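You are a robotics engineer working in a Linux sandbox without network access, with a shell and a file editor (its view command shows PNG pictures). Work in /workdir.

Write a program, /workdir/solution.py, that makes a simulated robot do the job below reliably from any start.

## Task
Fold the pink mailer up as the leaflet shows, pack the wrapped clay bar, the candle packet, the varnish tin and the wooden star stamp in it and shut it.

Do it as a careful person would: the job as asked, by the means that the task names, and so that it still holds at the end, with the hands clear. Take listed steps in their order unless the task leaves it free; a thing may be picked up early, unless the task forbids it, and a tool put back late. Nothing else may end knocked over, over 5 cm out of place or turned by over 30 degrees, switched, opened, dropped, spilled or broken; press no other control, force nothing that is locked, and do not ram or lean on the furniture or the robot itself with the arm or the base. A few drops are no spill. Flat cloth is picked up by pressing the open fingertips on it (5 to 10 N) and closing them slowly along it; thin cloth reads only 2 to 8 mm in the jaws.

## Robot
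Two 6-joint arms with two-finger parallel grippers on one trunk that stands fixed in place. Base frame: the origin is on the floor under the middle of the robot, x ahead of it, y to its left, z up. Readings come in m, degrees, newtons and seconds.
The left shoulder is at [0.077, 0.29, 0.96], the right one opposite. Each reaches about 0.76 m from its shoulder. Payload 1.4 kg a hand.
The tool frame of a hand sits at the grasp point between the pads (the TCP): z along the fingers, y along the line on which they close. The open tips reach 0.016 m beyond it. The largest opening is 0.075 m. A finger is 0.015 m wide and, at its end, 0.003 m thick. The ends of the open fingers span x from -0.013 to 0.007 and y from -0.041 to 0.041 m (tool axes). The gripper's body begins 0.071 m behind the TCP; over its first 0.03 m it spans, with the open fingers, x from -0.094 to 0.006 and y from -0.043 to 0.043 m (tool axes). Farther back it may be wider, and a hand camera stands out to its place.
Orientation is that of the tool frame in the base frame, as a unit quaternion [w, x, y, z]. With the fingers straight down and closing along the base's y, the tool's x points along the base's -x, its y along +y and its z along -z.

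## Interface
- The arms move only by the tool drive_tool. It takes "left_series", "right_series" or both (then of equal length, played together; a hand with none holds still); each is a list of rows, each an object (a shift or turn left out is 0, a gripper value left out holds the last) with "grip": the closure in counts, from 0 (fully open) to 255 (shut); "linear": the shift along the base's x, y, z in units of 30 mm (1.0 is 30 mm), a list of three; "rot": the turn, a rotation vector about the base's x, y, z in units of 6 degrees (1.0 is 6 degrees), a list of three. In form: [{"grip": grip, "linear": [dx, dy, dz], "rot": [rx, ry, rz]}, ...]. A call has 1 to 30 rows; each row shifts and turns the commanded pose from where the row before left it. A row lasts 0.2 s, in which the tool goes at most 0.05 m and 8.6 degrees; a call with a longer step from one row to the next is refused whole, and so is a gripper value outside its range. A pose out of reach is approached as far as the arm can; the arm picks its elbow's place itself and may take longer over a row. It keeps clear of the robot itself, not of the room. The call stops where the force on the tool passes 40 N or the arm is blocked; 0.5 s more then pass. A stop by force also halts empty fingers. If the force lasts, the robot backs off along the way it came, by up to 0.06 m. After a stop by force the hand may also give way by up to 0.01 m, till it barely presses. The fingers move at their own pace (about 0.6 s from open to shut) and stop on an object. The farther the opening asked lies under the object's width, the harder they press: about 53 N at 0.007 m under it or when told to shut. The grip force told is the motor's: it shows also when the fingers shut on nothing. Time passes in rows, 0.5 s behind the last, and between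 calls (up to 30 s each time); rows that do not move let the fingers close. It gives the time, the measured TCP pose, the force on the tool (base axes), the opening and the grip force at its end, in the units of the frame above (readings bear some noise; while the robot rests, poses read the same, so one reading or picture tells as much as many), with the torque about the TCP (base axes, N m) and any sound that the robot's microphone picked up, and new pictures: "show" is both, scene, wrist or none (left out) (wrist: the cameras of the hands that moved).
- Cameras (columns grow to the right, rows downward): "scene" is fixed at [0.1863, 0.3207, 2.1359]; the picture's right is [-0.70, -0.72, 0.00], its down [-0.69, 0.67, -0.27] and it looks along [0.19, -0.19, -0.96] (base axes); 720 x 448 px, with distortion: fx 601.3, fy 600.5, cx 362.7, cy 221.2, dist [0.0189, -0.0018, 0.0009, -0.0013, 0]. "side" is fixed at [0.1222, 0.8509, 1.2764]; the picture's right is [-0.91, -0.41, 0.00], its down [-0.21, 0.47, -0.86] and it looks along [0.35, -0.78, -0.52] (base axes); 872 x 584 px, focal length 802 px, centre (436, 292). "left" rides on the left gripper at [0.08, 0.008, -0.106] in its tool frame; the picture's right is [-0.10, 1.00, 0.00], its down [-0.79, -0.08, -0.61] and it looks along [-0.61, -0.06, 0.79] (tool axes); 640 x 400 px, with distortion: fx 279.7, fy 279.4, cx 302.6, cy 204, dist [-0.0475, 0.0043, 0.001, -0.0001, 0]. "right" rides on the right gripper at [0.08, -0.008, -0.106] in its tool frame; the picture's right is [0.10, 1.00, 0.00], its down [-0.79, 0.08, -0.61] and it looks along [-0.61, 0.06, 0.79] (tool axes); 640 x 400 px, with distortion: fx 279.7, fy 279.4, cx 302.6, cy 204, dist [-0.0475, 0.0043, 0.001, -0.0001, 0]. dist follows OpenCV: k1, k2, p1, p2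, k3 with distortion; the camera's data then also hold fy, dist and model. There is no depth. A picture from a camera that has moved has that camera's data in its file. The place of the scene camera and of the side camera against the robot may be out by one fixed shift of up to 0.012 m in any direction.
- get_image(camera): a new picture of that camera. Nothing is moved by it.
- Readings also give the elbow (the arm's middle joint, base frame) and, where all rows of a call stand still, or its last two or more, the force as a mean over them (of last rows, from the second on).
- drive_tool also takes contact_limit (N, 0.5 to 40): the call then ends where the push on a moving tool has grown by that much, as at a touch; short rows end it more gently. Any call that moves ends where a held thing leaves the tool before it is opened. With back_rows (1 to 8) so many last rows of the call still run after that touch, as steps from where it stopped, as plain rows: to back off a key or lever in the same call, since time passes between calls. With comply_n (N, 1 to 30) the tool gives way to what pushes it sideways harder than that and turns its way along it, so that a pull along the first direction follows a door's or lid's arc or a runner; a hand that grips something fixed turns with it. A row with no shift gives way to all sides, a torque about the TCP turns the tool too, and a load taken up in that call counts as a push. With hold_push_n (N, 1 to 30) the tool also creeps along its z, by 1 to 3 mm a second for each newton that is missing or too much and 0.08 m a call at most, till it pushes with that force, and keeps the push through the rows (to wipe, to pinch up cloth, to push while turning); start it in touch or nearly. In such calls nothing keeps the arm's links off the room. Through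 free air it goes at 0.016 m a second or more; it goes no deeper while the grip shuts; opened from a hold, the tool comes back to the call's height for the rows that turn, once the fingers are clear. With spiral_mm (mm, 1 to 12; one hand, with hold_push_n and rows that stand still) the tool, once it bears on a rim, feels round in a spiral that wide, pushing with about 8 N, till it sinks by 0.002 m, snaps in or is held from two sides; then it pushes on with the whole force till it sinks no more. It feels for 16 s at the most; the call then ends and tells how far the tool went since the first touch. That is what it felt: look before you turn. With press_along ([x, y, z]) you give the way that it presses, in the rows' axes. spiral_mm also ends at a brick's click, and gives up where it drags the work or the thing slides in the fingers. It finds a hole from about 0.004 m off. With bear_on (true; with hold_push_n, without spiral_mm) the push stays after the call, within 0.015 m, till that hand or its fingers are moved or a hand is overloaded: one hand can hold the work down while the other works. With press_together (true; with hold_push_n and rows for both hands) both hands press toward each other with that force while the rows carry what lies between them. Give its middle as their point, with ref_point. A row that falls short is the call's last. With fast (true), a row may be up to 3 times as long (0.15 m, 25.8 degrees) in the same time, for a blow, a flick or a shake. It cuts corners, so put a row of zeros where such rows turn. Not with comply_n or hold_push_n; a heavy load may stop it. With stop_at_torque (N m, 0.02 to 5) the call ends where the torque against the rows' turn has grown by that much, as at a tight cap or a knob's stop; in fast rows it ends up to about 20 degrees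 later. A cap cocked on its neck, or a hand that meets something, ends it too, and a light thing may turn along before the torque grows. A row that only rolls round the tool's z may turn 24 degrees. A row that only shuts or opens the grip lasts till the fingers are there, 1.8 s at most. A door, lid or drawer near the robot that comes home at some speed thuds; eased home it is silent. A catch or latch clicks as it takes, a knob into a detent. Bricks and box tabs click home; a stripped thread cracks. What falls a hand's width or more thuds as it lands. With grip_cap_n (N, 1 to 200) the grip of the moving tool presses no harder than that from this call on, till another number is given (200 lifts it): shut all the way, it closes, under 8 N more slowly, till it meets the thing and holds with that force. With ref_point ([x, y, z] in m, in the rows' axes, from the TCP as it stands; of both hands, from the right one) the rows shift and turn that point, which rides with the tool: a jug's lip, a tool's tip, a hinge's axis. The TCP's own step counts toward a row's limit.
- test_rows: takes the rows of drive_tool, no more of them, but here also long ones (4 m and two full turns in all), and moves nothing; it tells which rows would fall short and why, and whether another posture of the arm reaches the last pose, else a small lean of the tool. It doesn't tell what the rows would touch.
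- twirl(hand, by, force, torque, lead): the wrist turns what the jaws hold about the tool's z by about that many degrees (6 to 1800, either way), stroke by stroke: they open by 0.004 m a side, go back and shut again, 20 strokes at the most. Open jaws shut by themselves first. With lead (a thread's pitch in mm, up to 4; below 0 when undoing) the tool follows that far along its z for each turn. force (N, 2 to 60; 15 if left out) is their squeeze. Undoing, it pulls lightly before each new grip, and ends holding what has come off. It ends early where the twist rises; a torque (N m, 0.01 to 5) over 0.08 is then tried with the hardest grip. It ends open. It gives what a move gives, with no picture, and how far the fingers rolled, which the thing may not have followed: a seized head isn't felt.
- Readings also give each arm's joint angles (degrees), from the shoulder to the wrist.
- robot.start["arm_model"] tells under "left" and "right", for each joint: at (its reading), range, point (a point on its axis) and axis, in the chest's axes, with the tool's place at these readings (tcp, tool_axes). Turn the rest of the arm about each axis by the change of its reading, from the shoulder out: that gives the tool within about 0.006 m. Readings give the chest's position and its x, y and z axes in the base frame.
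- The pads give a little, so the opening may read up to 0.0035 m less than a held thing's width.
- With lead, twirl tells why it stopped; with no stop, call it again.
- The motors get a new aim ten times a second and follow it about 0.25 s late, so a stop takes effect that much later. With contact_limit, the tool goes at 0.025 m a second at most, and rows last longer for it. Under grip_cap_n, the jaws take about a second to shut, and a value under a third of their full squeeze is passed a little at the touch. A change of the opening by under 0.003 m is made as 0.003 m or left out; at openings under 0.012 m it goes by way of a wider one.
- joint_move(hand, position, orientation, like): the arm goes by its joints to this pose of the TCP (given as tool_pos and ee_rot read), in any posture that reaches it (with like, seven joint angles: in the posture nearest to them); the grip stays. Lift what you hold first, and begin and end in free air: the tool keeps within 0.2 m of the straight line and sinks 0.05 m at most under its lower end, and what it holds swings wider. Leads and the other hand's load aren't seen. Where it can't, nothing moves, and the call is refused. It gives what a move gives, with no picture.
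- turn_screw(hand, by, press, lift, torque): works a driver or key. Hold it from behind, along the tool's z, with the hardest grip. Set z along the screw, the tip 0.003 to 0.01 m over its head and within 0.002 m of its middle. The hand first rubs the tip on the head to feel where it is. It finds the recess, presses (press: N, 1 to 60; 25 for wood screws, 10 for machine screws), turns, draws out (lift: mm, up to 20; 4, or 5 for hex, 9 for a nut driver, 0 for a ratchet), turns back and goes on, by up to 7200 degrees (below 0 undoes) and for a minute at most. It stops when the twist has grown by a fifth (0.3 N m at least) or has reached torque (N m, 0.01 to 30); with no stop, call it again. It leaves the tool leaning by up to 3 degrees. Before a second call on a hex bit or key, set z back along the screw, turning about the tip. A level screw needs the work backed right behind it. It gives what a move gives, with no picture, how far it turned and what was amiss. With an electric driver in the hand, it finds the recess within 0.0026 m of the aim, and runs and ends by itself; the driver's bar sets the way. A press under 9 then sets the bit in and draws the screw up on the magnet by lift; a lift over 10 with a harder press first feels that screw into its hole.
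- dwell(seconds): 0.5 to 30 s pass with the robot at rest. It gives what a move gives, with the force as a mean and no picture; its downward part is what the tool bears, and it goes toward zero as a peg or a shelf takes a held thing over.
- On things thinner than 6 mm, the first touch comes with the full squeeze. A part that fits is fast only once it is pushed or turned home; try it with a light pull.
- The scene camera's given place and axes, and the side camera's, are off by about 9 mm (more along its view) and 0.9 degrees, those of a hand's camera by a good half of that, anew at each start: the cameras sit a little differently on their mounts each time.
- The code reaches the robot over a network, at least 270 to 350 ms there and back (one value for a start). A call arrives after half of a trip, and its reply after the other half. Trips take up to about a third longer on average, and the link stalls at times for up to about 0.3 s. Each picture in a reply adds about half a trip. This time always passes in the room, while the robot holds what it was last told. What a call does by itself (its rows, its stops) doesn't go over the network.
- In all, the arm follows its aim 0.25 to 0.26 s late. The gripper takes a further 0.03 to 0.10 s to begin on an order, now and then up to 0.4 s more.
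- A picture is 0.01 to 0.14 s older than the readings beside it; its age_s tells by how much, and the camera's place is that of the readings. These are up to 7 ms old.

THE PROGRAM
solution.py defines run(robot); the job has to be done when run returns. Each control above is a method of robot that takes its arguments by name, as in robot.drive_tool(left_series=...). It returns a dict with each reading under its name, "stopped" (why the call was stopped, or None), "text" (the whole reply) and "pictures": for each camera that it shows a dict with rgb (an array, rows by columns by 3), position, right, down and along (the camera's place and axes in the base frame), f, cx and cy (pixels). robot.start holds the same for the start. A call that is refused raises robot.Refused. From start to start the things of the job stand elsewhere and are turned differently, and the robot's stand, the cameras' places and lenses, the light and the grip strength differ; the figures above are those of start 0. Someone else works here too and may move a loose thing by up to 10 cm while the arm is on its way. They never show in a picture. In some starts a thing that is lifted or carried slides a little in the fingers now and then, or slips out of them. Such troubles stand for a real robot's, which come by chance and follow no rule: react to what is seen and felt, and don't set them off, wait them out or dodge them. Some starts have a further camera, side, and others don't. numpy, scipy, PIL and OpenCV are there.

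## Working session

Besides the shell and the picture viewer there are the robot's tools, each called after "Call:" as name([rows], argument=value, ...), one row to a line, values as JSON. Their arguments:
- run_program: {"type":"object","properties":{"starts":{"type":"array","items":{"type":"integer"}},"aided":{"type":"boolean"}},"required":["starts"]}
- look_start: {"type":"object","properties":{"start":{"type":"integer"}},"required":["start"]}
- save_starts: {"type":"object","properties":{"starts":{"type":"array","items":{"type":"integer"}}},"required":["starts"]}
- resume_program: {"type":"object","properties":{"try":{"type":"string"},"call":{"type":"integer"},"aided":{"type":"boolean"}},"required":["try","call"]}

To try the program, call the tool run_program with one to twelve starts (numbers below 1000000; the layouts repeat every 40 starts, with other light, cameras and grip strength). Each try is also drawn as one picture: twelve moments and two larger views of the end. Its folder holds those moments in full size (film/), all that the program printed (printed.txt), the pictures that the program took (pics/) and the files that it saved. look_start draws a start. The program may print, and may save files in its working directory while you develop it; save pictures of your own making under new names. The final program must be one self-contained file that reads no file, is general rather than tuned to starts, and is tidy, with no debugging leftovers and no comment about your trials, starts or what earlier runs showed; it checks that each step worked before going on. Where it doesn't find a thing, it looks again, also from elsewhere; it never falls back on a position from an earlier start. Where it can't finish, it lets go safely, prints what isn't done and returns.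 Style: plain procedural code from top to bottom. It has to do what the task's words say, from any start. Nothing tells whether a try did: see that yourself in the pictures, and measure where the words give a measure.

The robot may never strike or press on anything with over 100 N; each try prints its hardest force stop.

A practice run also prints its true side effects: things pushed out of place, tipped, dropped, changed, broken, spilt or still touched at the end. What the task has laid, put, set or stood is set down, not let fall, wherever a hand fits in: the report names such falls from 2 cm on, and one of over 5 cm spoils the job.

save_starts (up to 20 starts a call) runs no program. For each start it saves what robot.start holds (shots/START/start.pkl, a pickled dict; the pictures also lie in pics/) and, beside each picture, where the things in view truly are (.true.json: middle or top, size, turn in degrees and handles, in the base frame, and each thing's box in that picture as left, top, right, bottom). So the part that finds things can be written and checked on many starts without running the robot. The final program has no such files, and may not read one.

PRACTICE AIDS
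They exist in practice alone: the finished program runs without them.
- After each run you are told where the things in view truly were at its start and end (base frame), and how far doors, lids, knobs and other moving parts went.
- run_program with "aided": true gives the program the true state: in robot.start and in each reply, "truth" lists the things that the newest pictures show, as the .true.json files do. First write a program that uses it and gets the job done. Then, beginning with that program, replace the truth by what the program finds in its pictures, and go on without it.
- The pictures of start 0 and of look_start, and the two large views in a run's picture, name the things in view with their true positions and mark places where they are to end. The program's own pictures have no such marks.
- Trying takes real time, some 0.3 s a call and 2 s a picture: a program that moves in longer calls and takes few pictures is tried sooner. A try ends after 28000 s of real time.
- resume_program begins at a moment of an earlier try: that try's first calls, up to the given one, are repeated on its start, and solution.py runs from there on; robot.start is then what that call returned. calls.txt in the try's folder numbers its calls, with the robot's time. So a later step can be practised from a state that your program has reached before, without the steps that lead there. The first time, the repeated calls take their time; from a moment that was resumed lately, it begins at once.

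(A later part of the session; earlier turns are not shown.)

```bash
mkdir -p /workdir/dev; cd /workdir; cat > dev/lib.py <<'E'
import numpy as np, cv2, pickle, json
from scipy.spatial.transform import Rotation as Rot, Slerp
np.set_printoptions(precision=4, suppress=True, linewidth=200)
def qR(q): return Rot.from_quat([q[1],q[2],q[3],q[0]]).as_matrix()
def Rq(R):
    q=Rot.from_matrix(R).as_quat(); return [float(q[3]),float(q[0]),float(q[1]),float(q[2])]
def rv(v): return Rot.from_rotvec(np.radians(v)).as_matrix()
def Rx(a): return rv([a,0,0])
def Ry(a): return rv([0,a,0])
def Rz(a): return rv([0,0,a])
def logR(R): return np.degrees(Rot.from_matrix(R).as_rotvec())
DOWN=np.diag([-1.,1,-1])
def tool(yaw=0,pitch=0,roll=0):
    """yaw: heading of the tool's -x (heel) side; pitch>0: fingers point toward the heading; roll about heading"""
    return Rz(yaw)@Rx(roll)@Ry(-pitch)@DOWN
J=[0,1,3,4,5,6]
class Arm:
    def __init__(s,m,chest=np.array([0,0,0.96])):
        s.at=np.array(m['at'])[J]; s.rng=np.array(m['range'])[J]; s.pt=np.array(m['point'])[J]+chest
        s.ax=np.array(m['axis'])[J]; s.ax/=np.linalg.norm(s.ax,axis=1)[:,None]; s.tcp=np.array(m['tcp'])+chest
        U,_,V=np.linalg.svd(np.array(m['tool_axes']).T); s.R0=U@V
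    def fk(s,q,full=False):
        R=np.eye(3);t=np.zeros(3);P=[];A=[]
        for i in range(6):
            P.append(R@s.pt[i]+t);A.append(R@s.ax[i])
            Ri=cv2.Rodrigues(s.ax[i]*np.radians(q[i]-s.at[i]))[0]
            t=t+R@(s.pt[i]-Ri@s.pt[i]);R=R@Ri
        p=R@s.tcp+t
        if full: return p,R@s.R0,np.array(P),np.array(A)
        return p,R@s.R0
    def jac(s,q):
        p,R,P,A=s.fk(q,True)
        return np.vstack([np.cross(A,p-P).T,A.T])
    def ik(s,p,R,q0=None,clip=False):
        q=np.array(s.at if q0 is None else q0,float)
        for it in range(60):
            pp,RR,P,A=s.fk(q,True)
            e=np.r_[p-pp,cv2.Rodrigues(R@RR.T)[0].ravel()*0.2]
            if np.linalg.norm(e)<1e-5: break
            Jm=np.vstack([np.cross(A,pp-P).T,A.T*0.2])
            d=Jm.T@np.linalg.solve(Jm@Jm.T+1e-5*np.eye(6),e)
            d*=min(1,0.35/np.abs(d).max())
            q+=np.degrees(d)
            if clip: q=np.clip(q,s.rng[:,0],s.rng[:,1])
        return q,np.linalg.norm(e)
    def margin(s,q): return np.minimum(q-s.rng[:,0],s.rng[:,1]-q)
def arms():
    st=pickle.load(open('/workdir/shots/0/start.pkl','rb'))
    return {h:Arm(st['arm_model'][h]) for h in ('left','right')}
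SHORT={'left wall top':'LT','left inner wall':'LI','left outer wall':'LO','left front ear':'LFE','left back ear':'LBE','front wall':'F','back wall':'B','left lid wing':'LW','right front ear':'RFE','lid':'LID','tuck flap':'TK','right lid wing':'RW','right back ear':'RBE','right outer wall':'RO','right wall top':'RT','right inner wall':'RI'}
class Bot:
    def __init__(s,robot,cmd=None):
        s.r=robot; s.last=robot.start; s.n=0; s.T={}; s.log=[]
        s.cmd=cmd or {h:s.pose(h) for h in ('left','right')}
        s.upd(robot.start)
    def pose(s,h): return np.array(s.last[h+'_tool_pos']),qR(s.last[h+'_ee_rot'])
    def q(s,h): return np.array(s.last[h+'_joint angles'])[J]
    def force(s,h): return np.array(s.last[h+'_ft_force'])
    def upd(s,r):
        if 'clock' in r: s.last=r
        s.seen=[]
        for t in r.get('truth') or []: s.T[t['name']]=t; s.seen.append(t['name'])
        return r
    def M(s):
        m=s.T['pink mailer']; return np.array([*m['centre'][:2],0.74]),m['yaw']
    def angles(s):
        m=s.T['pink mailer']
        return f"M{m['centre']} y{m['yaw']:.0f} t{m['tilt']} "+' '.join(f"{SHORT[n[12:]]}={s.T[n]['now']:.0f}" for n in s.seen if n[12:] in SHORT and abs(s.T[n]['now'])>0.5)
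    def rows(s,h,way,step,turn):
        """way: list of (p,R[,grip]); returns per-waypoint row counts"""
        p,R=s.cmd[h]; ns=[]
        for w in way:
            p2=p if w[0] is None else np.array(w[0]); R2=R if w[1] is None else w[1]
            ns.append(max(1,int(np.ceil(max(np.linalg.norm(p2-p)/step,np.linalg.norm(logR(R2@R.T))/turn)-1e-9)))); p,R=p2,R2
        return ns
    def go(s,left=None,right=None,step=0.03,turn=8,wait=0,tag='',show=None,quiet=False,**kw):
        ways={h:(w if isinstance(w,list) else [w]) for h,w in (('left',left),('right',right)) if w is not None}
        L=max(len(w) for w in ways.values())
        for h in ways: ways[h]=ways[h]+[(None,None)]*(L-len(ways[h]))
        ns=np.max([s.rows(h,w,step,turn) for h,w in ways.items()],0)
        ser={};poses={}
        for h,way in ways.items():
            p,R=s.cmd[h]; ser[h]=[]; poses[h]=[]
            for w,n in zip(way,ns):
                p2=p if w[0] is None else np.array(w[0],float); R2=R if w[1] is None else w[1]
                d=(p2-p)/n; r=logR(R2@R.T)/n
                for i in range(n):
                    row={'linear':[float(x) for x in d/0.03],'rot':[float(x) for x in r/6]}
                    if len(w)>2 and w[2] is not None: row['grip']=int(w[2])
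                    ser[h].append(row); poses[h].append((p+d*(i+1),rv(r*(i+1))@R))
                p,R=p2,R2
            for i in range(wait): ser[h].append({'linear':[0,0,0]}); poses[h].append((p,R))
        N=len(next(iter(ser.values())))
        for i in range(0,N,30):
            k=dict(kw)
            if show and i+30>=N: k['show']=show
            r=s.upd(s.r.drive_tool(**{h+'_series':v[i:i+30] for h,v in ser.items()},**k)); s.n+=1
            for h in ways: s.cmd[h]=poses[h][min(N,i+30)-1]
            if r['stopped'] :
                print('  STOP',r['stopped'])
                for h in ways: s.cmd[h]=s.pose(h)
                break
        if not quiet: s.report(tag,list(ways))
        s.save()
        return r
    def save(s):
        s.log.append(dict(n=s.n,cmd=dict(s.cmd),last={k:v for k,v in s.last.items() if k not in('pictures',)}))
        pickle.dump(s.log,open('log.pkl','wb'))
    def report(s,tag,hs):
        o=f"[{s.n}] {s.last['clock']:.0f}s {tag}"
        for h in hs:
            p,R=s.pose(h)
            o+=f" | {h[0]} p{np.round(p*1000,1)} e{np.round((p-s.cmd[h][0])*1000,1)} er{np.round(logR(R@s.cmd[h][1].T),1)} F{s.force(h)} w{s.last[h+'_width']*1000:.1f}"
        ex=[l for l in s.last['text'].split('\n') if not l.startswith(('left_','right_','clock','chest','left joints','right joints'))]
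        print(o,'|',s.angles() if s.T else '',*ex)
    def pic(s,cam,name=None):
        r=s.upd(s.r.get_image(camera=cam)); s.n+=1
        p=r['pictures'][cam]
        if name: cv2.imwrite(name+'.png',p['rgb'][:,:,::-1])
        return p
E
cat > dev/mosaic.py <<'E'
import sys,cv2,numpy as np
# usage: out cols scale [crop x0,y0,x1,y1 or -] files...
out,cols,sc,crop=sys.argv[1],int(sys.argv[2]),float(sys.argv[3]),sys.argv[4]
ims=[]
for f in sys.argv[5:]:
    im=cv2.imread(f)
    if crop!='-':
        a=[int(x) for x in crop.split(',')]; im=im[a[1]:a[3],a[0]:a[2]]
    im=cv2.resize(im,None,fx=sc,fy=sc,interpolation=cv2.INTER_AREA if sc<1 else cv2.INTER_CUBIC)
    cv2.putText(im,f.split('/')[-1][:-4],(4,16),0,0.55,(0,255,255),1,cv2.LINE_AA); ims.append(im)
H=max(i.shape[0] for i in ims);W=max(i.shape[1] for i in ims)
ims=[cv2.copyMakeBorder(i,0,H-i.shape[0],0,W-i.shape[1],0) for i in ims]
while len(ims)%cols: ims.append(np.zeros_like(ims[0]))
cv2.imwrite(out,np.vstack([np.hstack(ims[i:i+cols]) for i in range(0,len(ims),cols)]))
E
python3 - <<'E'
import sys; sys.path.insert(0,'/workdir/dev')
from lib import *
A=arms()
for s in [3,12,22,27]:
    st=pickle.load(open(f'/workdir/shots/{s}/start.pkl','rb'))
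    for h in A:
        p,R=A[h].fk(np.array(st[h+'_joint angles'])[J])
        print(p-st[h+'_tool_pos'],logR(R@qR(st[h+'_ee_rot']).T))
print(pickle.load(open(f'/workdir/shots/22/start.pkl','rb'))['pictures']['side'].items().__repr__()[:300])
st=pickle.load(open(f'/workdir/shots/22/start.pkl','rb')); print(st['left_tool_pos'],st['right_tool_pos'])
for yaw in (0,-45,-90,-135,45,90):
  for pitch in (-45,-30,0,30,45,60,75):
    q,e=A['left'].ik(np.array([0.4,0.08,0.76]),tool(yaw,pitch)); print(yaw,pitch,np.round(q),round(e,3),round(A['left'].margin(q).min()))
E
cat > solution.py <<'E'
import sys; sys.path.insert(0,'/workdir/dev')
from lib import *
def run(robot):
    b=Bot(robot)
    c=robot.start['pictures']['side']
    P=np.array([0.36,0.45,0.93])
    b.go(left=(P,tool(0)),right=([0.3,-0.3,0.98],tool(0)))
    for i,y in enumerate((0,45,90,-45,-90)):
        b.go(left=(P,tool(y),0),wait=1); b.pic('side',f'o{i}')
        b.go(left=(P,tool(y),255),wait=4); b.pic('side',f'c{i}')
        if i==0: b.pic('left','closed')
E
```

```text
[ 0.0001  0.0002 -0.0001] [0.0418 0.1099 0.0451]
[ 0.0003  0.0001 -0.    ] [-0.0424 -0.0551 -0.0111]
[0.     0.0001 0.0003] [-0.022  -0.1065  0.1417]
[-0.0001 -0.0001  0.    ] [ 0.0663  0.0369 -0.0547]
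[ 0.0001 -0.0001  0.0002] [-0.0319 -0.0261  0.054 ]
[ 0.0001 -0.0002  0.0001] [-0.0737 -0.1347 -0.0478]
[-0.0001 -0.      0.0003] [ 0.003  -0.0235 -0.0018]
[-0.      0.0002 -0.0002] [ 0.0077 -0.0072  0.06  ]
dict_items([('position', array([-0.0054,  0.6588,  1.2523])), ('right', array([-0.8036, -0.5951,  0.    ])), ('down', array([-0.281 ,  0.3794, -0.8815])), ('along', array([ 0.5246, -0.7084, -0.4721])), ('f', 802.3), ('cx', 436.0), ('cy', 292.0), ('age_s', 0.053), ('rgb', array([[[195, 180, 155],
   
[0.3817, 0.1873, 0.9518] [0.2757, -0.4434, 0.9788]
0 -45 [ 24.  89.  28. 105.  73.  18.] 0.052 -17
0 -30 [25. 83. 32. 93. 78. 23.] 0.009 -5
0 0 [30. 51. 83. 46. 90. 30.] 0.0 42
0 30 [ 37.  34. 118.   4. 107.  33.] 0.0 57
0 45 [ 41.  32. 130. -20. 118.  32.] 0.0 45
0 60 [ 45.  37. 140. -48. 128.  27.] 0.0 35
0 75 [ 49.  51. 143. -82. 137.  17.] 0.0 6
-45 -45 [ 36.  91.  25. 109.  96.  -6.] 0.07 -21
-45 -30 [36. 84. 28. 97. 95. -8.] 0.025 -9
-45 0 [ 34.  52.  81.  47.  90. -11.] 0.0 41
-45 30 [ 31.  32. 121.  -3.  83. -12.] 0.0 54
-45 45 [ 30.  31. 136. -31.  79. -11.] 0.0 39
-45 60 [ 28.  38. 146. -63.  75.  -9.] 0.0 25
-45 75 [ 26.  54. 150. -98.  72.  -5.] 0.0 -10
-90 -45 [ 47.  91.  24. 101. 119. -33.] 0.013 -13
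-90 -30 [ 45.  73.  51.  79. 111. -41.] 0.0 9
-90 0 [ 38.  48.  88.  44.  90. -52.] 0.0 44
-90 30 [ 27.  37. 110.  18.  64. -59.] 0.0 59
-90 45 [ 21.  37. 117.   6.  49. -61.] 0.0 47
-90 60 [ 16.  40. 122.  -8.  34. -60.] 0.0 32
-90 75 [ 12.  47. 126. -30.  19. -51.] 0.0 17
-135 -45 [ 54.  57.  94.  38. 134. -77.] 0.0 41
-135 -30 [ 50.  49.  98.  35. 120. -84.] 0.0 34
-135 0 [ 39.  43.  99.  39.  90. -96.] 0.0 22
-135 30 [  27.   48.   88.   54.   62. -111.] 0.0 7
-135 45 [  22.   57.   77.   68.   50. -121.] 0.0 -3
-135 60 [  17.   70.   61.   88.   40. -136.] 0.0 -18
-135 75 [  14.   92.   29.  122.   34. -156.] 0.0 -38
45 -45 [14. 73. 60. 74. 52. 50.] 0.0 14
45 -30 [18. 61. 74. 59. 64. 59.] 0.0 29
45 0 [27. 46. 93. 41. 90. 72.] 0.0 46
45 30 [ 39.  42. 100.  35. 120.  83.] 0.0 35
45 45 [ 45.  45. 100.  36. 135.  90.] 0.0 28
45 60 [ 50.  51.  96.  42. 150. 101.] 0.0 17
45 75 [ 54.  63.  84.  64. 162. 122.] 0.0 -4
90 -45 [ 12.  47. 119.   3.  46. 107.] 0.0 11
90 -30 [ 16.  41. 117.  13.  61. 109.] 0.0 9
90 0 [ 27.  40. 104.  36.  90. 117.] 0.0 1
90 30 [ 38.  54.  78.  68. 113. 132.] 0.0 -14
90 45 [ 42.  67.  58.  89. 122. 142.] 0.0 -24
90 60 [ 45.  92.  16. 122. 128. 154.] 0.009 -36
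90 75 [ 47. 101.   9. 139. 131. 166.] 0.045 -51
```

Call:
run_program(starts=[22], aided=true)

```text
start 22: the program ran to its end; ended at 34 s after 22 calls; force stops 0; side effects: none; picture: runs/004_start22/film.png
truly, at the start (base frame, m): pink mailer middle [0.428, 0.029, 0.741], turned -97.0 degrees; wrapped clay bar middle [0.529, 0.364, 0.749], turned -45.0 degrees; pink mailer inside top [0.432, 0.029, 0.743], turned -97.0 degrees; candle packet middle [0.503, 0.287, 0.749], turned -161.0 degrees; varnish tin middle [0.566, -0.176, 0.749], turned 106.0 degrees; wooden star stamp middle [0.494, -0.242, 0.749], turned 118.0 degrees; pink mailer left front ear middle [0.358, 0.154, 0.741], turned to -0.0 degrees (shut 90.0, open 0.0); pink mailer left wall top middle [0.447, 0.184, 0.741], turned to 0.0 degrees (shut 90.0, open 0.0); pink mailer left outer wall middle [0.443, 0.151, 0.741], turned to -0.0 degrees (shut 90.0, open 0.0); pink mailer left inner wall middle [0.451, 0.216, 0.741], turned to 0.0 degrees (shut 90.0, open 0.0); pink mailer left back ear middle [0.526, 0.132, 0.741], turned to 0.0 degrees (shut 90.0, open 0.0); pink mailer front wall middle [0.343, 0.04, 0.741], turned to 0.0 degrees (shut 90.0, open 0.0); pink mailer back wall middle [0.513, 0.018, 0.741], turned to -0.0 degrees (shut 90.0, open 0.0); pink mailer left lid wing middle [0.611, 0.11, 0.741], turned to 0.0 degrees (shut 90.0, open 0.0); pink mailer right front ear middle [0.329, -0.074, 0.741], turned to -0.0 degrees (shut 90.0, open 0.0); pink mailer lid middle [0.597, 0.008, 0.741], turned to -0.0 degrees (shut 90.0, open 0.0)
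truly, at the end (base frame, m): pink mailer middle [0.428, 0.029, 0.741], turned -97.0 degrees; wrapped clay bar middle [0.529, 0.364, 0.749], turned -45.0 degrees; pink mailer inside top [0.432, 0.029, 0.743], turned -97.0 degrees; candle packet middle [0.503, 0.287, 0.749], turned -161.0 degrees; varnish tin middle [0.566, -0.176, 0.749], turned 106.0 degrees; wooden star stamp middle [0.494, -0.242, 0.749], turned 118.0 degrees; pink mailer right inner wall middle [0.404, -0.158, 0.741], turned to 0.0 degrees (shut 90.0, open 0.0); pink mailer left inner wall middle [0.451, 0.216, 0.741], turned to 0.0 degrees (shut 90.0, open 0.0); pink mailer right wall top middle [0.408, -0.125, 0.741], turned to 0.0 degrees (shut 90.0, open 0.0); pink mailer right front ear middle [0.329, -0.074, 0.741], turned to -0.0 degrees (shut 90.0, open 0.0); pink mailer left wall top middle [0.447, 0.184, 0.741], turned to 0.0 degrees (shut 90.0, open 0.0); pink mailer right outer wall middle [0.412, -0.093, 0.741], turned to -0.0 degrees (shut 90.0, open 0.0); pink mailer left front ear middle [0.358, 0.154, 0.741], turned to -0.0 degrees (shut 90.0, open 0.0); roller hand crank middle [0.494, 0.739, 0.761], turned -82.0 degrees; pink mailer left outer wall middle [0.443, 0.151, 0.741], turned to -0.0 degrees (shut 90.0, open 0.0); pink mailer right back ear middle [0.497, -0.095, 0.741], turned to 0.0 degrees (shut 90.0, open 0.0)
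truly, parts that move: pink mailer left front ear turns from 90 (shut) to 0 (open) degrees: -0 at the start, -0 to -0 on the way, -0 at the end; pink mailer left wall top turns from 90 (shut) to 0 (open) degrees: 0 at the start, 0 to 0 on the way, 0 at the end; pink mailer left outer wall turns from 90 (shut) to 0 (open) degrees: -0 at the start, -0 to -0 on the way, -0 at the end; pink mailer left inner wall turns from 90 (shut) to 0 (open) degrees: 0 at the start, 0 to 0 on the way, 0 at the end; pink mailer left back ear turns from 90 (shut) to 0 (open) degrees: 0 at the start, 0 to 0 on the way, 0 at the end; pink mailer front wall turns from 90 (shut) to 0 (open) degrees: 0 at the start, 0 to 0 on the way, 0 at the end; pink mailer back wall turns from 90 (shut) to 0 (open) degrees: -0 at the start, -0 to -0 on the way, -0 at the end; pink mailer left lid wing turns from 90 (shut) to 0 (open) degrees: 0 at the start, 0 to 0 on the way, 0 at the end
[1] 3s  | l p[354.3 445.1 932.6] e[-5.7 -4.9  2.6] er[0.6 0.3 1.3] F[-2.8 -0.4 -0.7] w74.9 | r p[ 297.7 -303.3  978.7] e[-2.3 -3.3 -1.3] er[0.1 0.9 1.1] F[ 0.2 -0.5  0.1] w74.9 | M[0.428, 0.029, 0.741] y-97 t0 
[2] 4s  | l p[354.7 447.6 932.2] e[-5.3 -2.4  2.2] er[0.5 0.2 0.3] F[-1.8 -2.4 -0.3] w74.9 | M[0.428, 0.029, 0.741] y-97 t0 
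[4] 7s  | l p[356.1 448.2 932.7] e[-3.9 -1.8  2.7] er[0.3 0.  0. ] F[-1.8 -1.4 -0.2] w0.0 | M[0.428, 0.029, 0.741] y-97 t0 
[7] 10s  | l p[360.  449.2 932.4] e[ 0.  -0.8  2.4] er[ 0.6 -0.2 -1.6] F[-0.5 -0.9  0.5] w74.9 | M[0.428, 0.029, 0.741] y-97 t0 
[9] 14s  | l p[360.4 449.  932.4] e[ 0.4 -1.   2.4] er[ 0.6 -0.2 -0.7] F[0.1 0.  0.6] w0.0 | M[0.428, 0.029, 0.741] y-97 t0 
[11] 16s  | l p[360.5 449.3 925.2] e[ 0.5 -0.7 -4.8] er[-0.3  1.3 -1.5] F[2.  1.4 0.9] w74.6 | M[0.428, 0.029, 0.741] y-97 t0 
[13] 19s  | l p[360.9 449.5 925.3] e[ 0.9 -0.5 -4.7] er[-0.2  1.  -0.6] F[2.6 0.8 1.2] w0.0 | M[0.428, 0.029, 0.741] y-97 t0 
[15] 24s  | l p[358.6 453.3 926.4] e[-1.4  3.3 -3.6] er[-0.1  1.2  1.6] F[1.4 1.4 1.4] w74.9 | M[0.428, 0.029, 0.741] y-97 t0 
[17] 27s  | l p[359.2 453.2 926.2] e[-0.8  3.2 -3.8] er[-0.1  1.2  0.8] F[2.4 1.1 0.5] w0.0 | M[0.428, 0.029, 0.741] y-97 t0 
[19] 30s  | l p[359.3 451.1 927. ] e[-0.7  1.1 -3. ] er[-0.1  1.2  1.3] F[1.9 0.9 0.3] w74.9 | M[0.428, 0.029, 0.741] y-97 t0 
[21] 33s  | l p[359.6 451.3 926.9] e[-0.4  1.3 -3.1] er[-0.1  1.2  0.8] F[1.7 0.  0.3] w0.0 | M[0.428, 0.029, 0.741] y-97 t0
```

```bash
cd /workdir; R=runs/004_start22; python3 dev/mosaic.py tmp/a.png 4 0.9 80,60,600,480 $R/o0.png $R/c0.png $R/o1.png $R/c1.png $R/o2.png $R/c2.png $R/o3.png $R/c3.png $R/o4.png $R/c4.png $R/closed.png; python3 -c "
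import cv2,numpy as np
im=cv2.imread('tmp/a.png'); cv2.imwrite('tmp/a.png',(255*(im/255.)**0.55).astype(np.uint8))"
```

```text
(no output)
```

View /workdir/tmp/a.png

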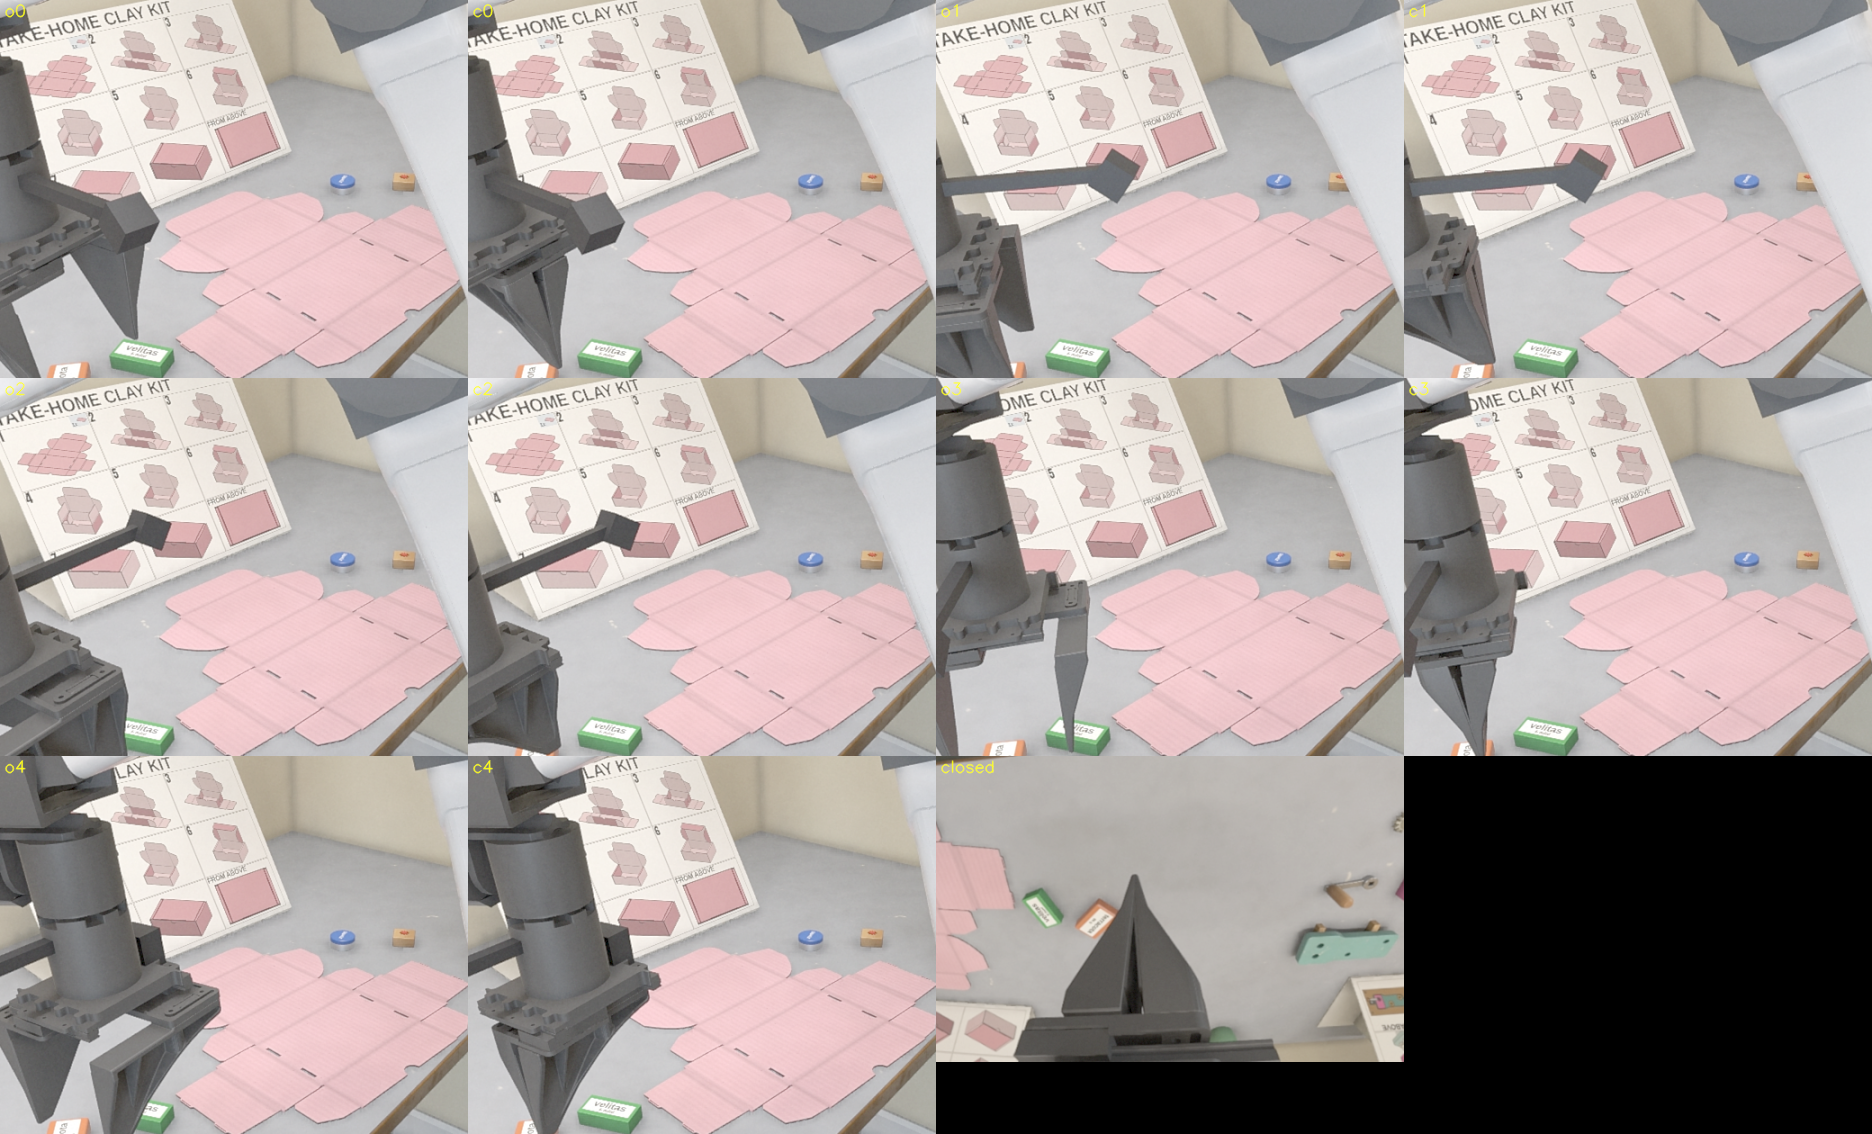

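```bash
cd /workdir; cat >> dev/lib.py <<'E'
import sys
def tofile():
    sys.stdout=open('out.txt','w',buffering=1)
def resume(robot,run,n):
    L=pickle.load(open(f'/workdir/runs/{run}/log.pkl','rb'))
    e=[x for x in L if x['n']<=n][-1]
    b=Bot(robot,cmd=e['cmd']); b.n=n; b.log=[x for x in L if x['n']<=n]
    for x in b.log:
        for t in x['last'].get('truth') or []: b.T[t['name']]=t
    b.upd(robot.start)
    return b
TIP=np.array([0,0,0.016])
E
cat > solution.py <<'E'
import sys; sys.path.insert(0,'/workdir/dev')
from lib import *
def run(robot):
    tofile()
    b=Bot(robot)
    c,yaw=b.M(); Q=Rz(yaw)
    def W(x,y,z): return c+Q@np.array([x,y,z])/1000
    def tip(x,y,z,R,g=None,off=TIP): return (W(x,y,z)-R@off,R,g)
    h=yaw+90
    RR=tool(h+90,25); RL=tool(h-90,0,0)
    b.go(right=tip(50,25,60,RR,255),left=tip(-50,-140,60,RL,255),wait=2)
    b.go(right=tip(50,25,10,RR),wait=1)
    for z in (4,-2,-8,-14,-20): b.go(right=tip(50,25,z,RR),tag=f'z{z}')
    RL=tool(h-90,0,25)
    print(RL[:,2])
    b.go(left=tip(-50,-135,20,RL),wait=1)
    for z in (10,5,0,-4,-8): b.go(left=tip(-50,-135,z,RL),tag=f'z{z}')
    b.pic('side','a0');b.pic('left','l0')
    for y in (-125,-115,-105,-98): b.go(left=tip(-50,y,-8,RL),tag=f'y{y}')
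    b.pic('side','a1')
    for y,z in ((-98,0),(-98,6),(-98,14),(-96,22),(-90,30),(-80,38)): b.go(left=tip(-50,y,z,RL),tag=f'y{y} z{z}')
    b.pic('side','a2')
    for y,z in ((-70,42),(-58,42),(-80,42),(-110,42)): b.go(left=tip(-50,y,z,RL),tag=f'y{y} z{z}')
    b.pic('side','a3')
    for i in range(3): b.upd(robot.dwell(seconds=5)); b.n+=1; b.report('dwell',[])
E
```

```text
(no output)
```

Call:
run_program(starts=[22], aided=true)

```text
start 22: the program ran to its end; ended at 55 s after 35 calls; force stops 0; side effects: kit box is still touched; picture: runs/005_start22/film.png
truly, at the start (base frame, m): pink mailer middle [0.428, 0.029, 0.741], turned -97.0 degrees; wrapped clay bar middle [0.529, 0.364, 0.749], turned -45.0 degrees; pink mailer inside top [0.432, 0.029, 0.743], turned -97.0 degrees; candle packet middle [0.503, 0.287, 0.749], turned -161.0 degrees; varnish tin middle [0.566, -0.176, 0.749], turned 106.0 degrees; wooden star stamp middle [0.494, -0.242, 0.749], turned 118.0 degrees; pink mailer left front ear middle [0.358, 0.154, 0.741], turned to -0.0 degrees (shut 90.0, open 0.0); pink mailer left wall top middle [0.447, 0.184, 0.741], turned to 0.0 degrees (shut 90.0, open 0.0); pink mailer left outer wall middle [0.443, 0.151, 0.741], turned to -0.0 degrees (shut 90.0, open 0.0); pink mailer left inner wall middle [0.451, 0.216, 0.741], turned to 0.0 degrees (shut 90.0, open 0.0); pink mailer left back ear middle [0.526, 0.132, 0.741], turned to 0.0 degrees (shut 90.0, open 0.0); pink mailer front wall middle [0.343, 0.04, 0.741], turned to 0.0 degrees (shut 90.0, open 0.0); pink mailer back wall middle [0.513, 0.018, 0.741], turned to -0.0 degrees (shut 90.0, open 0.0); pink mailer left lid wing middle [0.611, 0.11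, 0.741], turned to 0.0 degrees (shut 90.0, open 0.0); pink mailer right front ear middle [0.329, -0.074, 0.741], turned to -0.0 degrees (shut 90.0, open 0.0); pink mailer lid middle [0.597, 0.008, 0.741], turned to -0.0 degrees (shut 90.0, open 0.0)
truly, at the end (base frame, m): pink mailer middle [0.435, 0.033, 0.741], turned -100.0 degrees; wrapped clay bar middle [0.529, 0.364, 0.749], turned -45.0 degrees; pink mailer inside top [0.439, 0.032, 0.743], turned -100.0 degrees; candle packet middle [0.503, 0.287, 0.749], turned -161.0 degrees; varnish tin middle [0.566, -0.176, 0.749], turned 106.0 degrees; wooden star stamp middle [0.494, -0.242, 0.749], turned 118.0 degrees; pink mailer back wall middle [0.52, 0.018, 0.741], turned to 0.0 degrees (shut 90.0, open 0.0); pink mailer front wall middle [0.35, 0.048, 0.742], turned to -0.0 degrees (shut 90.0, open 0.0); pink mailer left front ear middle [0.372, 0.161, 0.742], turned to 0.0 degrees (shut 90.0, open 0.0); pink mailer right outer wall middle [0.413, -0.088, 0.742], turned to 0.0 degrees (shut 90.0, open 0.0); pink mailer right back ear middle [0.498, -0.095, 0.742], turned to 0.0 degrees (shut 90.0, open 0.0); pink mailer right wall top middle [0.407, -0.12, 0.742], turned to 0.0 degrees (shut 90.0, open 0.0); pink mailer right front ear middle [0.331, -0.065, 0.742], turned to 0.1 degrees (shut 90.0, open 0.0); pink mailer left outer wall middle [0.457, 0.154, 0.742], turned to 0.0 degrees (shut 90.0, open 0.0); pink mailer right inner wall middle [0.401, -0.152, 0.742], turned to -0.0 degrees (shut 90.0, open 0.0); pink mailer lid middle [0.603, 0.003, 0.742], turned to -0.0 degrees (shut 90.0, open 0.0)
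truly, parts that move: pink mailer left front ear turns from 90 (shut) to 0 (open) degrees: -0 at the start, -0 to -0 on the way, 0 at the end; pink mailer left wall top turns from 90 (shut) to 0 (open) degrees: 0 at the start, 0 to 0 on the way, -0 at the end; pink mailer left outer wall turns from 90 (shut) to 0 (open) degrees: -0 at the start, -0 to -0 on the way, 0 at the end; pink mailer left inner wall turns from 90 (shut) to 0 (open) degrees: 0 at the start, 0 to 0 on the way, 0 at the end; pink mailer left back ear turns from 90 (shut) to 0 (open) degrees: 0 at the start, 0 to 0 on the way, 0 at the end; pink mailer front wall turns from 90 (shut) to 0 (open) degrees: 0 at the start, 0 to 0 on the way, -0 at the end; pink mailer back wall turns from 90 (shut) to 0 (open) degrees: -0 at the start, -0 to -0 on the way, 0 at the end; pink mailer left lid wing turns from 90 (shut) to 0 (open) degrees: 0 at the start, 0 to 0 on the way, 0 at the end
```

```bash
cd /workdir; R=$(ls -d runs/* | tail -1); echo $R; cat $R/out.txt; python3 dev/mosaic.py tmp/a.png 2 1 150,100,800,540 $R/a?.png
```

```text
runs/005_start22
[1] 4s  | l p[298.2  95.2 819.5] e[ 3.1 -0.5  3.5] er[-0.3 -0.3  1.2] F[ 0.1 -0.3  0.4] w0.0 | r p[440.3 -37.1 816.8] e[-5.6 -6.7  2.3] er[-0.9  0.4 -1.1] F[-2.2 -1.3  0.3] w0.0 | M[0.428, 0.029, 0.741] y-97 t0 
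[2] 6s  | r p[448.9 -31.  773.9] e[ 3.  -0.6  9.4] er[-0.2 -0.5 -0.9] F[0.5 0.3 0.5] w0.0 | M[0.428, 0.029, 0.741] y-97 t0 
[3] 7s z4 | r p[451.  -29.4 771.7] e[ 5.1  1.  13.2] er[ 0.1 -1.  -0.8] F[ 1.  -0.2  0.9] w0.0 | M[0.428, 0.029, 0.741] y-97 t0 
[4] 8s z-2 | r p[451.1 -29.5 765. ] e[ 5.2  0.9 12.5] er[-0.  -0.9 -0.8] F[ 0.  -0.6  0.8] w0.0 | M[0.428, 0.029, 0.741] y-97 t0 
[5] 9s z-8 | r p[450.3 -30.  758.6] e[ 4.4  0.4 12.1] er[-0.  -0.9 -0.8] F[-0.2 -0.1  0.9] w0.0 | M[0.428, 0.029, 0.741] y-97 t0 
[6] 10s z-14 | r p[450.6 -29.5 755.5] e[ 4.7  0.9 15. ] er[-0.  -0.9 -0.8] F[-0.8 -1.   2.6] w0.0 | M[0.428, 0.029, 0.741] y-97 t0 
[7] 11s z-20 | r p[450.8 -29.7 755.1] e[ 4.9  0.7 20.6] er[ 0.  -0.9 -0.9] F[-1.1 -1.6  6.1] w0.0 | M[0.428, 0.029, 0.741] y-97 t0 
[ 0.4195 -0.0515 -0.9063]
[8] 13s  | l p[292.6  97.2 772.3] e[-0.8  1.3 -2.2] er[ 0.3  1.7 -0.3] F[ 0.3 -1.2  0.2] w0.0 | M[0.428, 0.029, 0.741] y-97 t0 
[9] 14s z10 | l p[296.5  92.7 770.1] e[ 3.1 -3.2  5.6] er[-0.8  0.4 -0.1] F[0.9 0.1 1.2] w0.0 | M[0.428, 0.029, 0.741] y-97 t0 
[10] 16s z5 | l p[296.2  93.  764.1] e[ 2.8 -2.9  4.6] er[-0.9  0.5 -0.1] F[0.5 0.3 0.9] w0.0 | M[0.428, 0.029, 0.741] y-97 t0 
[11] 17s z0 | l p[296.7  92.  760.7] e[ 3.3 -3.9  6.2] er[-1.   0.3 -0.1] F[-0.6 -0.1  3. ] w0.0 | M[0.428, 0.029, 0.741] y-97 t0 
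[12] 18s z-4 | l p[297.   92.5 760.3] e[ 3.6 -3.4  9.8] er[-0.7 -0.2 -0.1] F[-2.   1.2  6.5] w0.0 | M[0.428, 0.029, 0.741] y-97 t0 
[13] 19s z-8 | l p[297.   93.3 759.8] e[ 3.6 -2.6 13.3] er[ 0.  -0.9 -0.1] F[-3.8  0.9  9.4] w0.0 | M[0.428, 0.029, 0.741] y-97 t0 
[16] 21s y-125 | l p[297.9  93.9 759.6] e[-5.4 -0.8 13.1] er[ 0.3 -0.8 -0.1] F[-8.2  0.5 13.5] w0.0 | M[0.428, 0.029, 0.741] y-97 t0 
[17] 22s y-115 | l p[299.6  94.8 759.4] e[-13.6   1.3  12.9] er[ 1.1  0.6 -0.4] F[-13.4   0.8  18.9] w0.0 | M[0.428, 0.029, 0.741] y-97 t0 
[18] 23s y-105 | l p[300.9  95.3 759. ] e[-22.3   3.1  12.5] er[ 1.8  2.4 -0.6] F[-15.2  -1.   20.2] w0.0 | M[0.428, 0.029, 0.741] y-97 t0 
[19] 24s y-98 | l p[301.9  95.6 758.8] e[-28.2   4.2  12.3] er[ 2.3  3.8 -0.9] F[-15.   -0.5  23. ] w0.0 | M[0.428, 0.029, 0.741] y-97 t0 
[21] 26s y-98 z0 | l p[302.   95.2 759.7] e[-28.1   3.8   5.2] er[ 2.3  4.  -1.3] F[-14.2  -1.7  20.4] w0.0 | M[0.428, 0.029, 0.741] y-97 t0 
[22] 27s y-98 z6 | l p[302.4  95.2 760.2] e[-27.7   3.8  -0.3] er[ 2.3  4.3 -1.4] F[-13.1  -1.   15.8] w0.0 | M[0.428, 0.03, 0.741] y-97 t0 
[23] 28s y-98 z14 | l p[317.3 100.2 763.1] e[-12.8   8.8  -5.4] er[1.1 2.8 0.3] F[-1.2  1.9  1.1] w0.0 | M[0.434, 0.033, 0.742] y-100 t0 
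[24] 29s y-96 z22 | l p[323.7  95.2 767.2] e[-8.4  4.  -9.3] er[ 0.6  1.7 -0. ] F[ 0.1 -0.9 -1.6] w0.0 | M[0.435, 0.033, 0.741] y-100 t0 
[25] 30s y-90 z30 | l p[331.4  93.8 773.7] e[ -6.7   3.4 -10.8] er[0.4 1.1 0.1] F[-0.5 -0.2 -1.3] w0.0 | M[0.435, 0.033, 0.741] y-100 t0 
[26] 31s y-80 z38 | l p[342.8  92.6 781.6] e[ -5.2   3.4 -10.9] er[0.5 0.8 0.3] F[ 0.8 -0.6 -1. ] w0.0 | M[0.435, 0.033, 0.741] y-100 t0 
[28] 33s y-70 z42 | l p[353.1  91.5 788.4] e[-4.8  3.5 -8.1] er[0.5 0.4 0.5] F[-0.6  0.   0.6] w0.0 | M[0.435, 0.033, 0.741] y-100 t0 
[29] 34s y-58 z42 | l p[368.1  87.9 797. ] e[-1.7  1.4  0.5] er[-0.2 -0.6  0.5] F[-1.2  1.2  0.6] w0.0 | M[0.435, 0.033, 0.741] y-100 t0 
[30] 35s y-80 z42 | l p[349.6  93.6 788.4] e[ 1.6  4.4 -8.1] er[ 1.5  1.  -0.4] F[ 0.9 -0.7 -1.1] w0.0 | M[0.435, 0.033, 0.741] y-100 t0 
[31] 36s y-110 z42 | l p[318.2  94.9 789.6] e[-0.   2.  -6.9] er[ 1.2  1.7 -1.1] F[ 0.6 -1.5 -0.7] w0.0 | M[0.435, 0.033, 0.741] y-100 t0 
[33] 43s dwell | M[0.435, 0.033, 0.741] y-100 t0 
[34] 48s dwell | M[0.435, 0.033, 0.741] y-100 t0 
[35] 54s dwell | M[0.435, 0.033, 0.741] y-100 t0 
```

View /workdir/tmp/a.png

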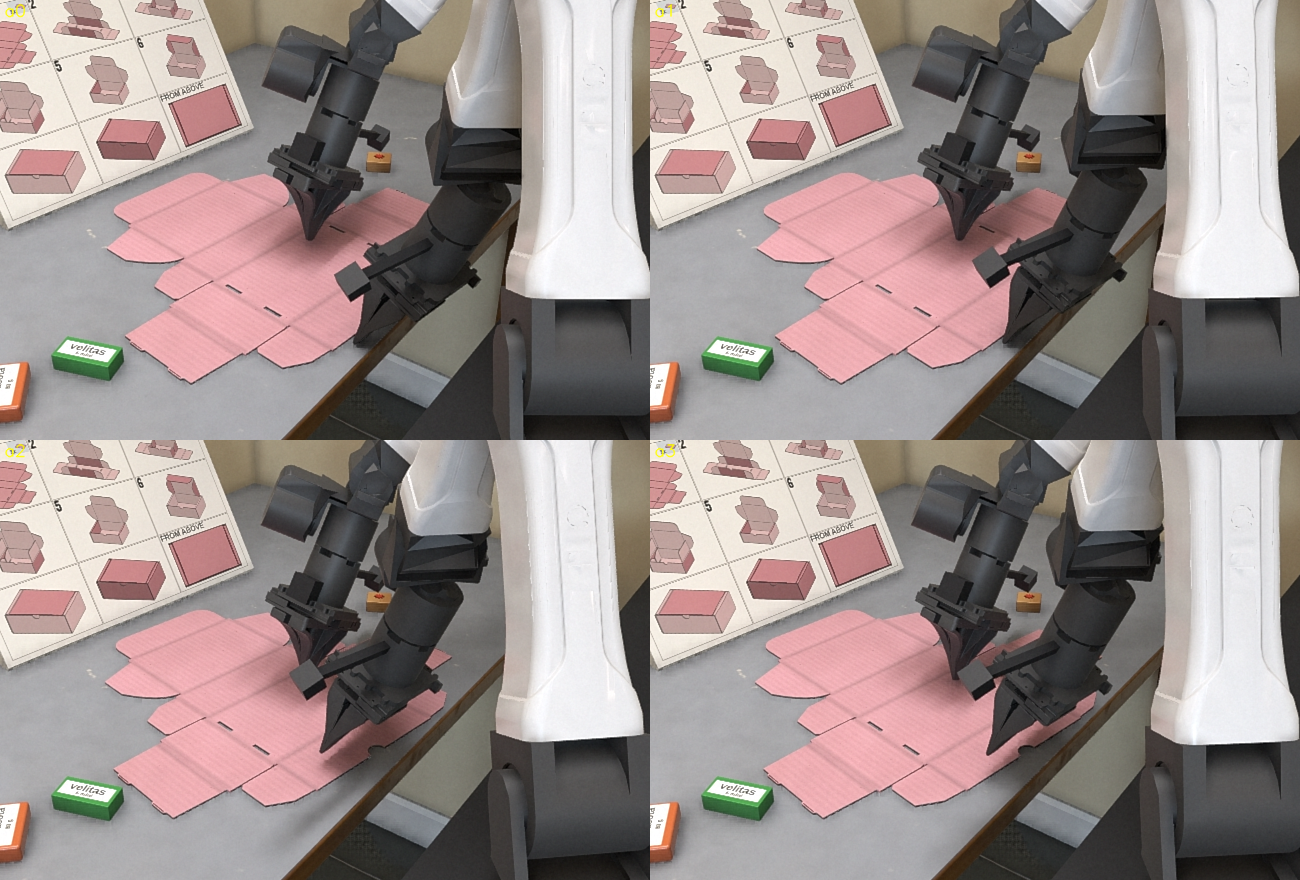

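```bash
cd /workdir; cat >> dev/lib.py <<'E'
def settle(b,h,p,R=None,n=3,tol=0.0012,mask=(1,1,1),quiet=True):
    for i in range(n):
        pp,RR=b.pose(h); e=(np.array(p)-pp)*np.array(mask)
        if np.linalg.norm(e)<tol: break
        b.go(**{h:(b.cmd[h][0]+e,None)},tag='settle',quiet=quiet)
def nudge(b,h,d,tag='',g=None,**k): return b.go(**{h:(b.cmd[h][0]+np.array(d)/1000,None,g)},tag=tag or str(d),**k)
E
cat > solution.py <<'E'
import sys; sys.path.insert(0,'/workdir/dev')
from lib import *
def run(robot):
    tofile()
    b=Bot(robot)
    c,yaw=b.M(); Q=Rz(yaw)
    def W(x,y,z): return c+Q@np.array([x,y,z])/1000
    def tip(x,y,z,R,g=None,off=TIP): return (W(x,y,z)-R@off,R,g)
    h=yaw+90
    RR=tool(h+90,30); RL=tool(h-90,0,10)
    b.go(right=tip(-30,20,60,RR,255),left=tip(-40,-124,60,RL,255),wait=2)
    b.go(right=tip(-30,20,15,RR),wait=1)
    nudge(b,'right',(0,0,-40),contact_limit=3)
    nudge(b,'right',(0,0,0))
    nudge(b,'right',(0,0,-12))
    b.go(left=tip(-40,-124,15,RL),wait=1)
    settle(b,'left',tip(-40,-124,15,RL)[0],mask=(1,1,0),quiet=False)
    nudge(b,'left',(0,0,-40),contact_limit=2)
    nudge(b,'left',(0,0,0))
    b.pic('side','a0');b.pic('left','l0')
    for d in ((0,5,0),(0,5,1),(0,5,2),(0,3,4),(0,2,5),(0,2,5),(0,3,6),(0,5,6),(0,8,6)): nudge(b,'left',Q@np.array(d),tag=str(d))
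    b.pic('side','a1')
    for y,z in ((-80,38),(-70,42),(-58,42),(-80,42),(-110,42)): b.go(left=tip(-40,y,z,RL),tag=f'y{y} z{z}')
    b.pic('side','a3')
    for i in range(3): b.upd(robot.dwell(seconds=5)); b.n+=1; b.report('dwell',[])
E
```

```text
(no output)
```

Call:
run_program(starts=[22], aided=true)

```text
start 22: the program ran to its end; ended at 55 s after 32 calls; force stops 0; side effects: none; picture: runs/006_start22/film.png
truly, at the start (base frame, m): pink mailer middle [0.428, 0.029, 0.741], turned -97.0 degrees; wrapped clay bar middle [0.529, 0.364, 0.749], turned -45.0 degrees; pink mailer inside top [0.432, 0.029, 0.743], turned -97.0 degrees; candle packet middle [0.503, 0.287, 0.749], turned -161.0 degrees; varnish tin middle [0.566, -0.176, 0.749], turned 106.0 degrees; wooden star stamp middle [0.494, -0.242, 0.749], turned 118.0 degrees; pink mailer left front ear middle [0.358, 0.154, 0.741], turned to -0.0 degrees (shut 90.0, open 0.0); pink mailer left wall top middle [0.447, 0.184, 0.741], turned to 0.0 degrees (shut 90.0, open 0.0); pink mailer left outer wall middle [0.443, 0.151, 0.741], turned to -0.0 degrees (shut 90.0, open 0.0); pink mailer left inner wall middle [0.451, 0.216, 0.741], turned to 0.0 degrees (shut 90.0, open 0.0); pink mailer left back ear middle [0.526, 0.132, 0.741], turned to 0.0 degrees (shut 90.0, open 0.0); pink mailer front wall middle [0.343, 0.04, 0.741], turned to 0.0 degrees (shut 90.0, open 0.0); pink mailer back wall middle [0.513, 0.018, 0.741], turned to -0.0 degrees (shut 90.0, open 0.0); pink mailer left lid wing middle [0.611, 0.11, 0.741], turned to 0.0 degrees (shut 90.0, open 0.0); pink mailer right front ear middle [0.329, -0.074, 0.741], turned to -0.0 degrees (shut 90.0,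 open 0.0); pink mailer lid middle [0.597, 0.008, 0.741], turned to -0.0 degrees (shut 90.0, open 0.0)
truly, at the end (base frame, m): pink mailer middle [0.43, 0.03, 0.742], turned -98.0 degrees; wrapped clay bar middle [0.529, 0.364, 0.749], turned -45.0 degrees; pink mailer inside top [0.434, 0.029, 0.743], turned -98.0 degrees; candle packet middle [0.503, 0.287, 0.749], turned -161.0 degrees; varnish tin middle [0.566, -0.176, 0.749], turned 106.0 degrees; wooden star stamp middle [0.494, -0.242, 0.749], turned 118.0 degrees; pink mailer back wall middle [0.515, 0.019, 0.741], turned to -0.0 degrees (shut 90.0, open 0.0); pink mailer front wall middle [0.345, 0.041, 0.742], turned to 0.0 degrees (shut 90.0, open 0.0); pink mailer left front ear middle [0.361, 0.155, 0.742], turned to 0.0 degrees (shut 90.0, open 0.0); pink mailer left back ear middle [0.529, 0.133, 0.742], turned to 0.0 degrees (shut 90.0, open 0.0); pink mailer left outer wall middle [0.446, 0.152, 0.742], turned to 0.0 degrees (shut 90.0, open 0.0); pink mailer left wall top middle [0.45, 0.184, 0.742], turned to -0.0 degrees (shut 90.0, open 0.0); pink mailer lid middle [0.599, 0.007, 0.741], turned to 0.0 degrees (shut 90.0, open 0.0); pink mailer left lid wing middle [0.613, 0.11, 0.741], turned to 0.0 degrees (shut 90.0, open 0.0); pink mailer right back ear middle [0.498, -0.095, 0.742], turned to 0.0 degrees (shut 90.0, open 0.0); pink mailer left inner wall middle [0.455, 0.216, 0.742], turned to -0.0 degrees (shut 90.0, open 0.0)
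truly, parts that move: pink mailer left front ear turns from 90 (shut) to 0 (open) degrees: -0 at the start, -0 to -0 on the way, 0 at the end; pink mailer left wall top turns from 90 (shut) to 0 (open) degrees: 0 at the start, 0 to 0 on the way, -0 at the end; pink mailer left outer wall turns from 90 (shut) to 0 (open) degrees: -0 at the start, -0 to -0 on the way, 0 at the end; pink mailer left inner wall turns from 90 (shut) to 0 (open) degrees: 0 at the start, 0 to 0 on the way, -0 at the end; pink mailer left back ear turns from 90 (shut) to 0 (open) degrees: 0 at the start, 0 to 0 on the way, 0 at the end; pink mailer front wall turns from 90 (shut) to 0 (open) degrees: 0 at the start, 0 to 0 on the way, 0 at the end; pink mailer back wall turns from 90 (shut) to 0 (open) degrees: -0 at the start, -0 to -0 on the way, -0 at the end; pink mailer left lid wing turns from 90 (shut) to 0 (open) degrees: 0 at the start, 0 to 0 on the way, 0 at the end
```

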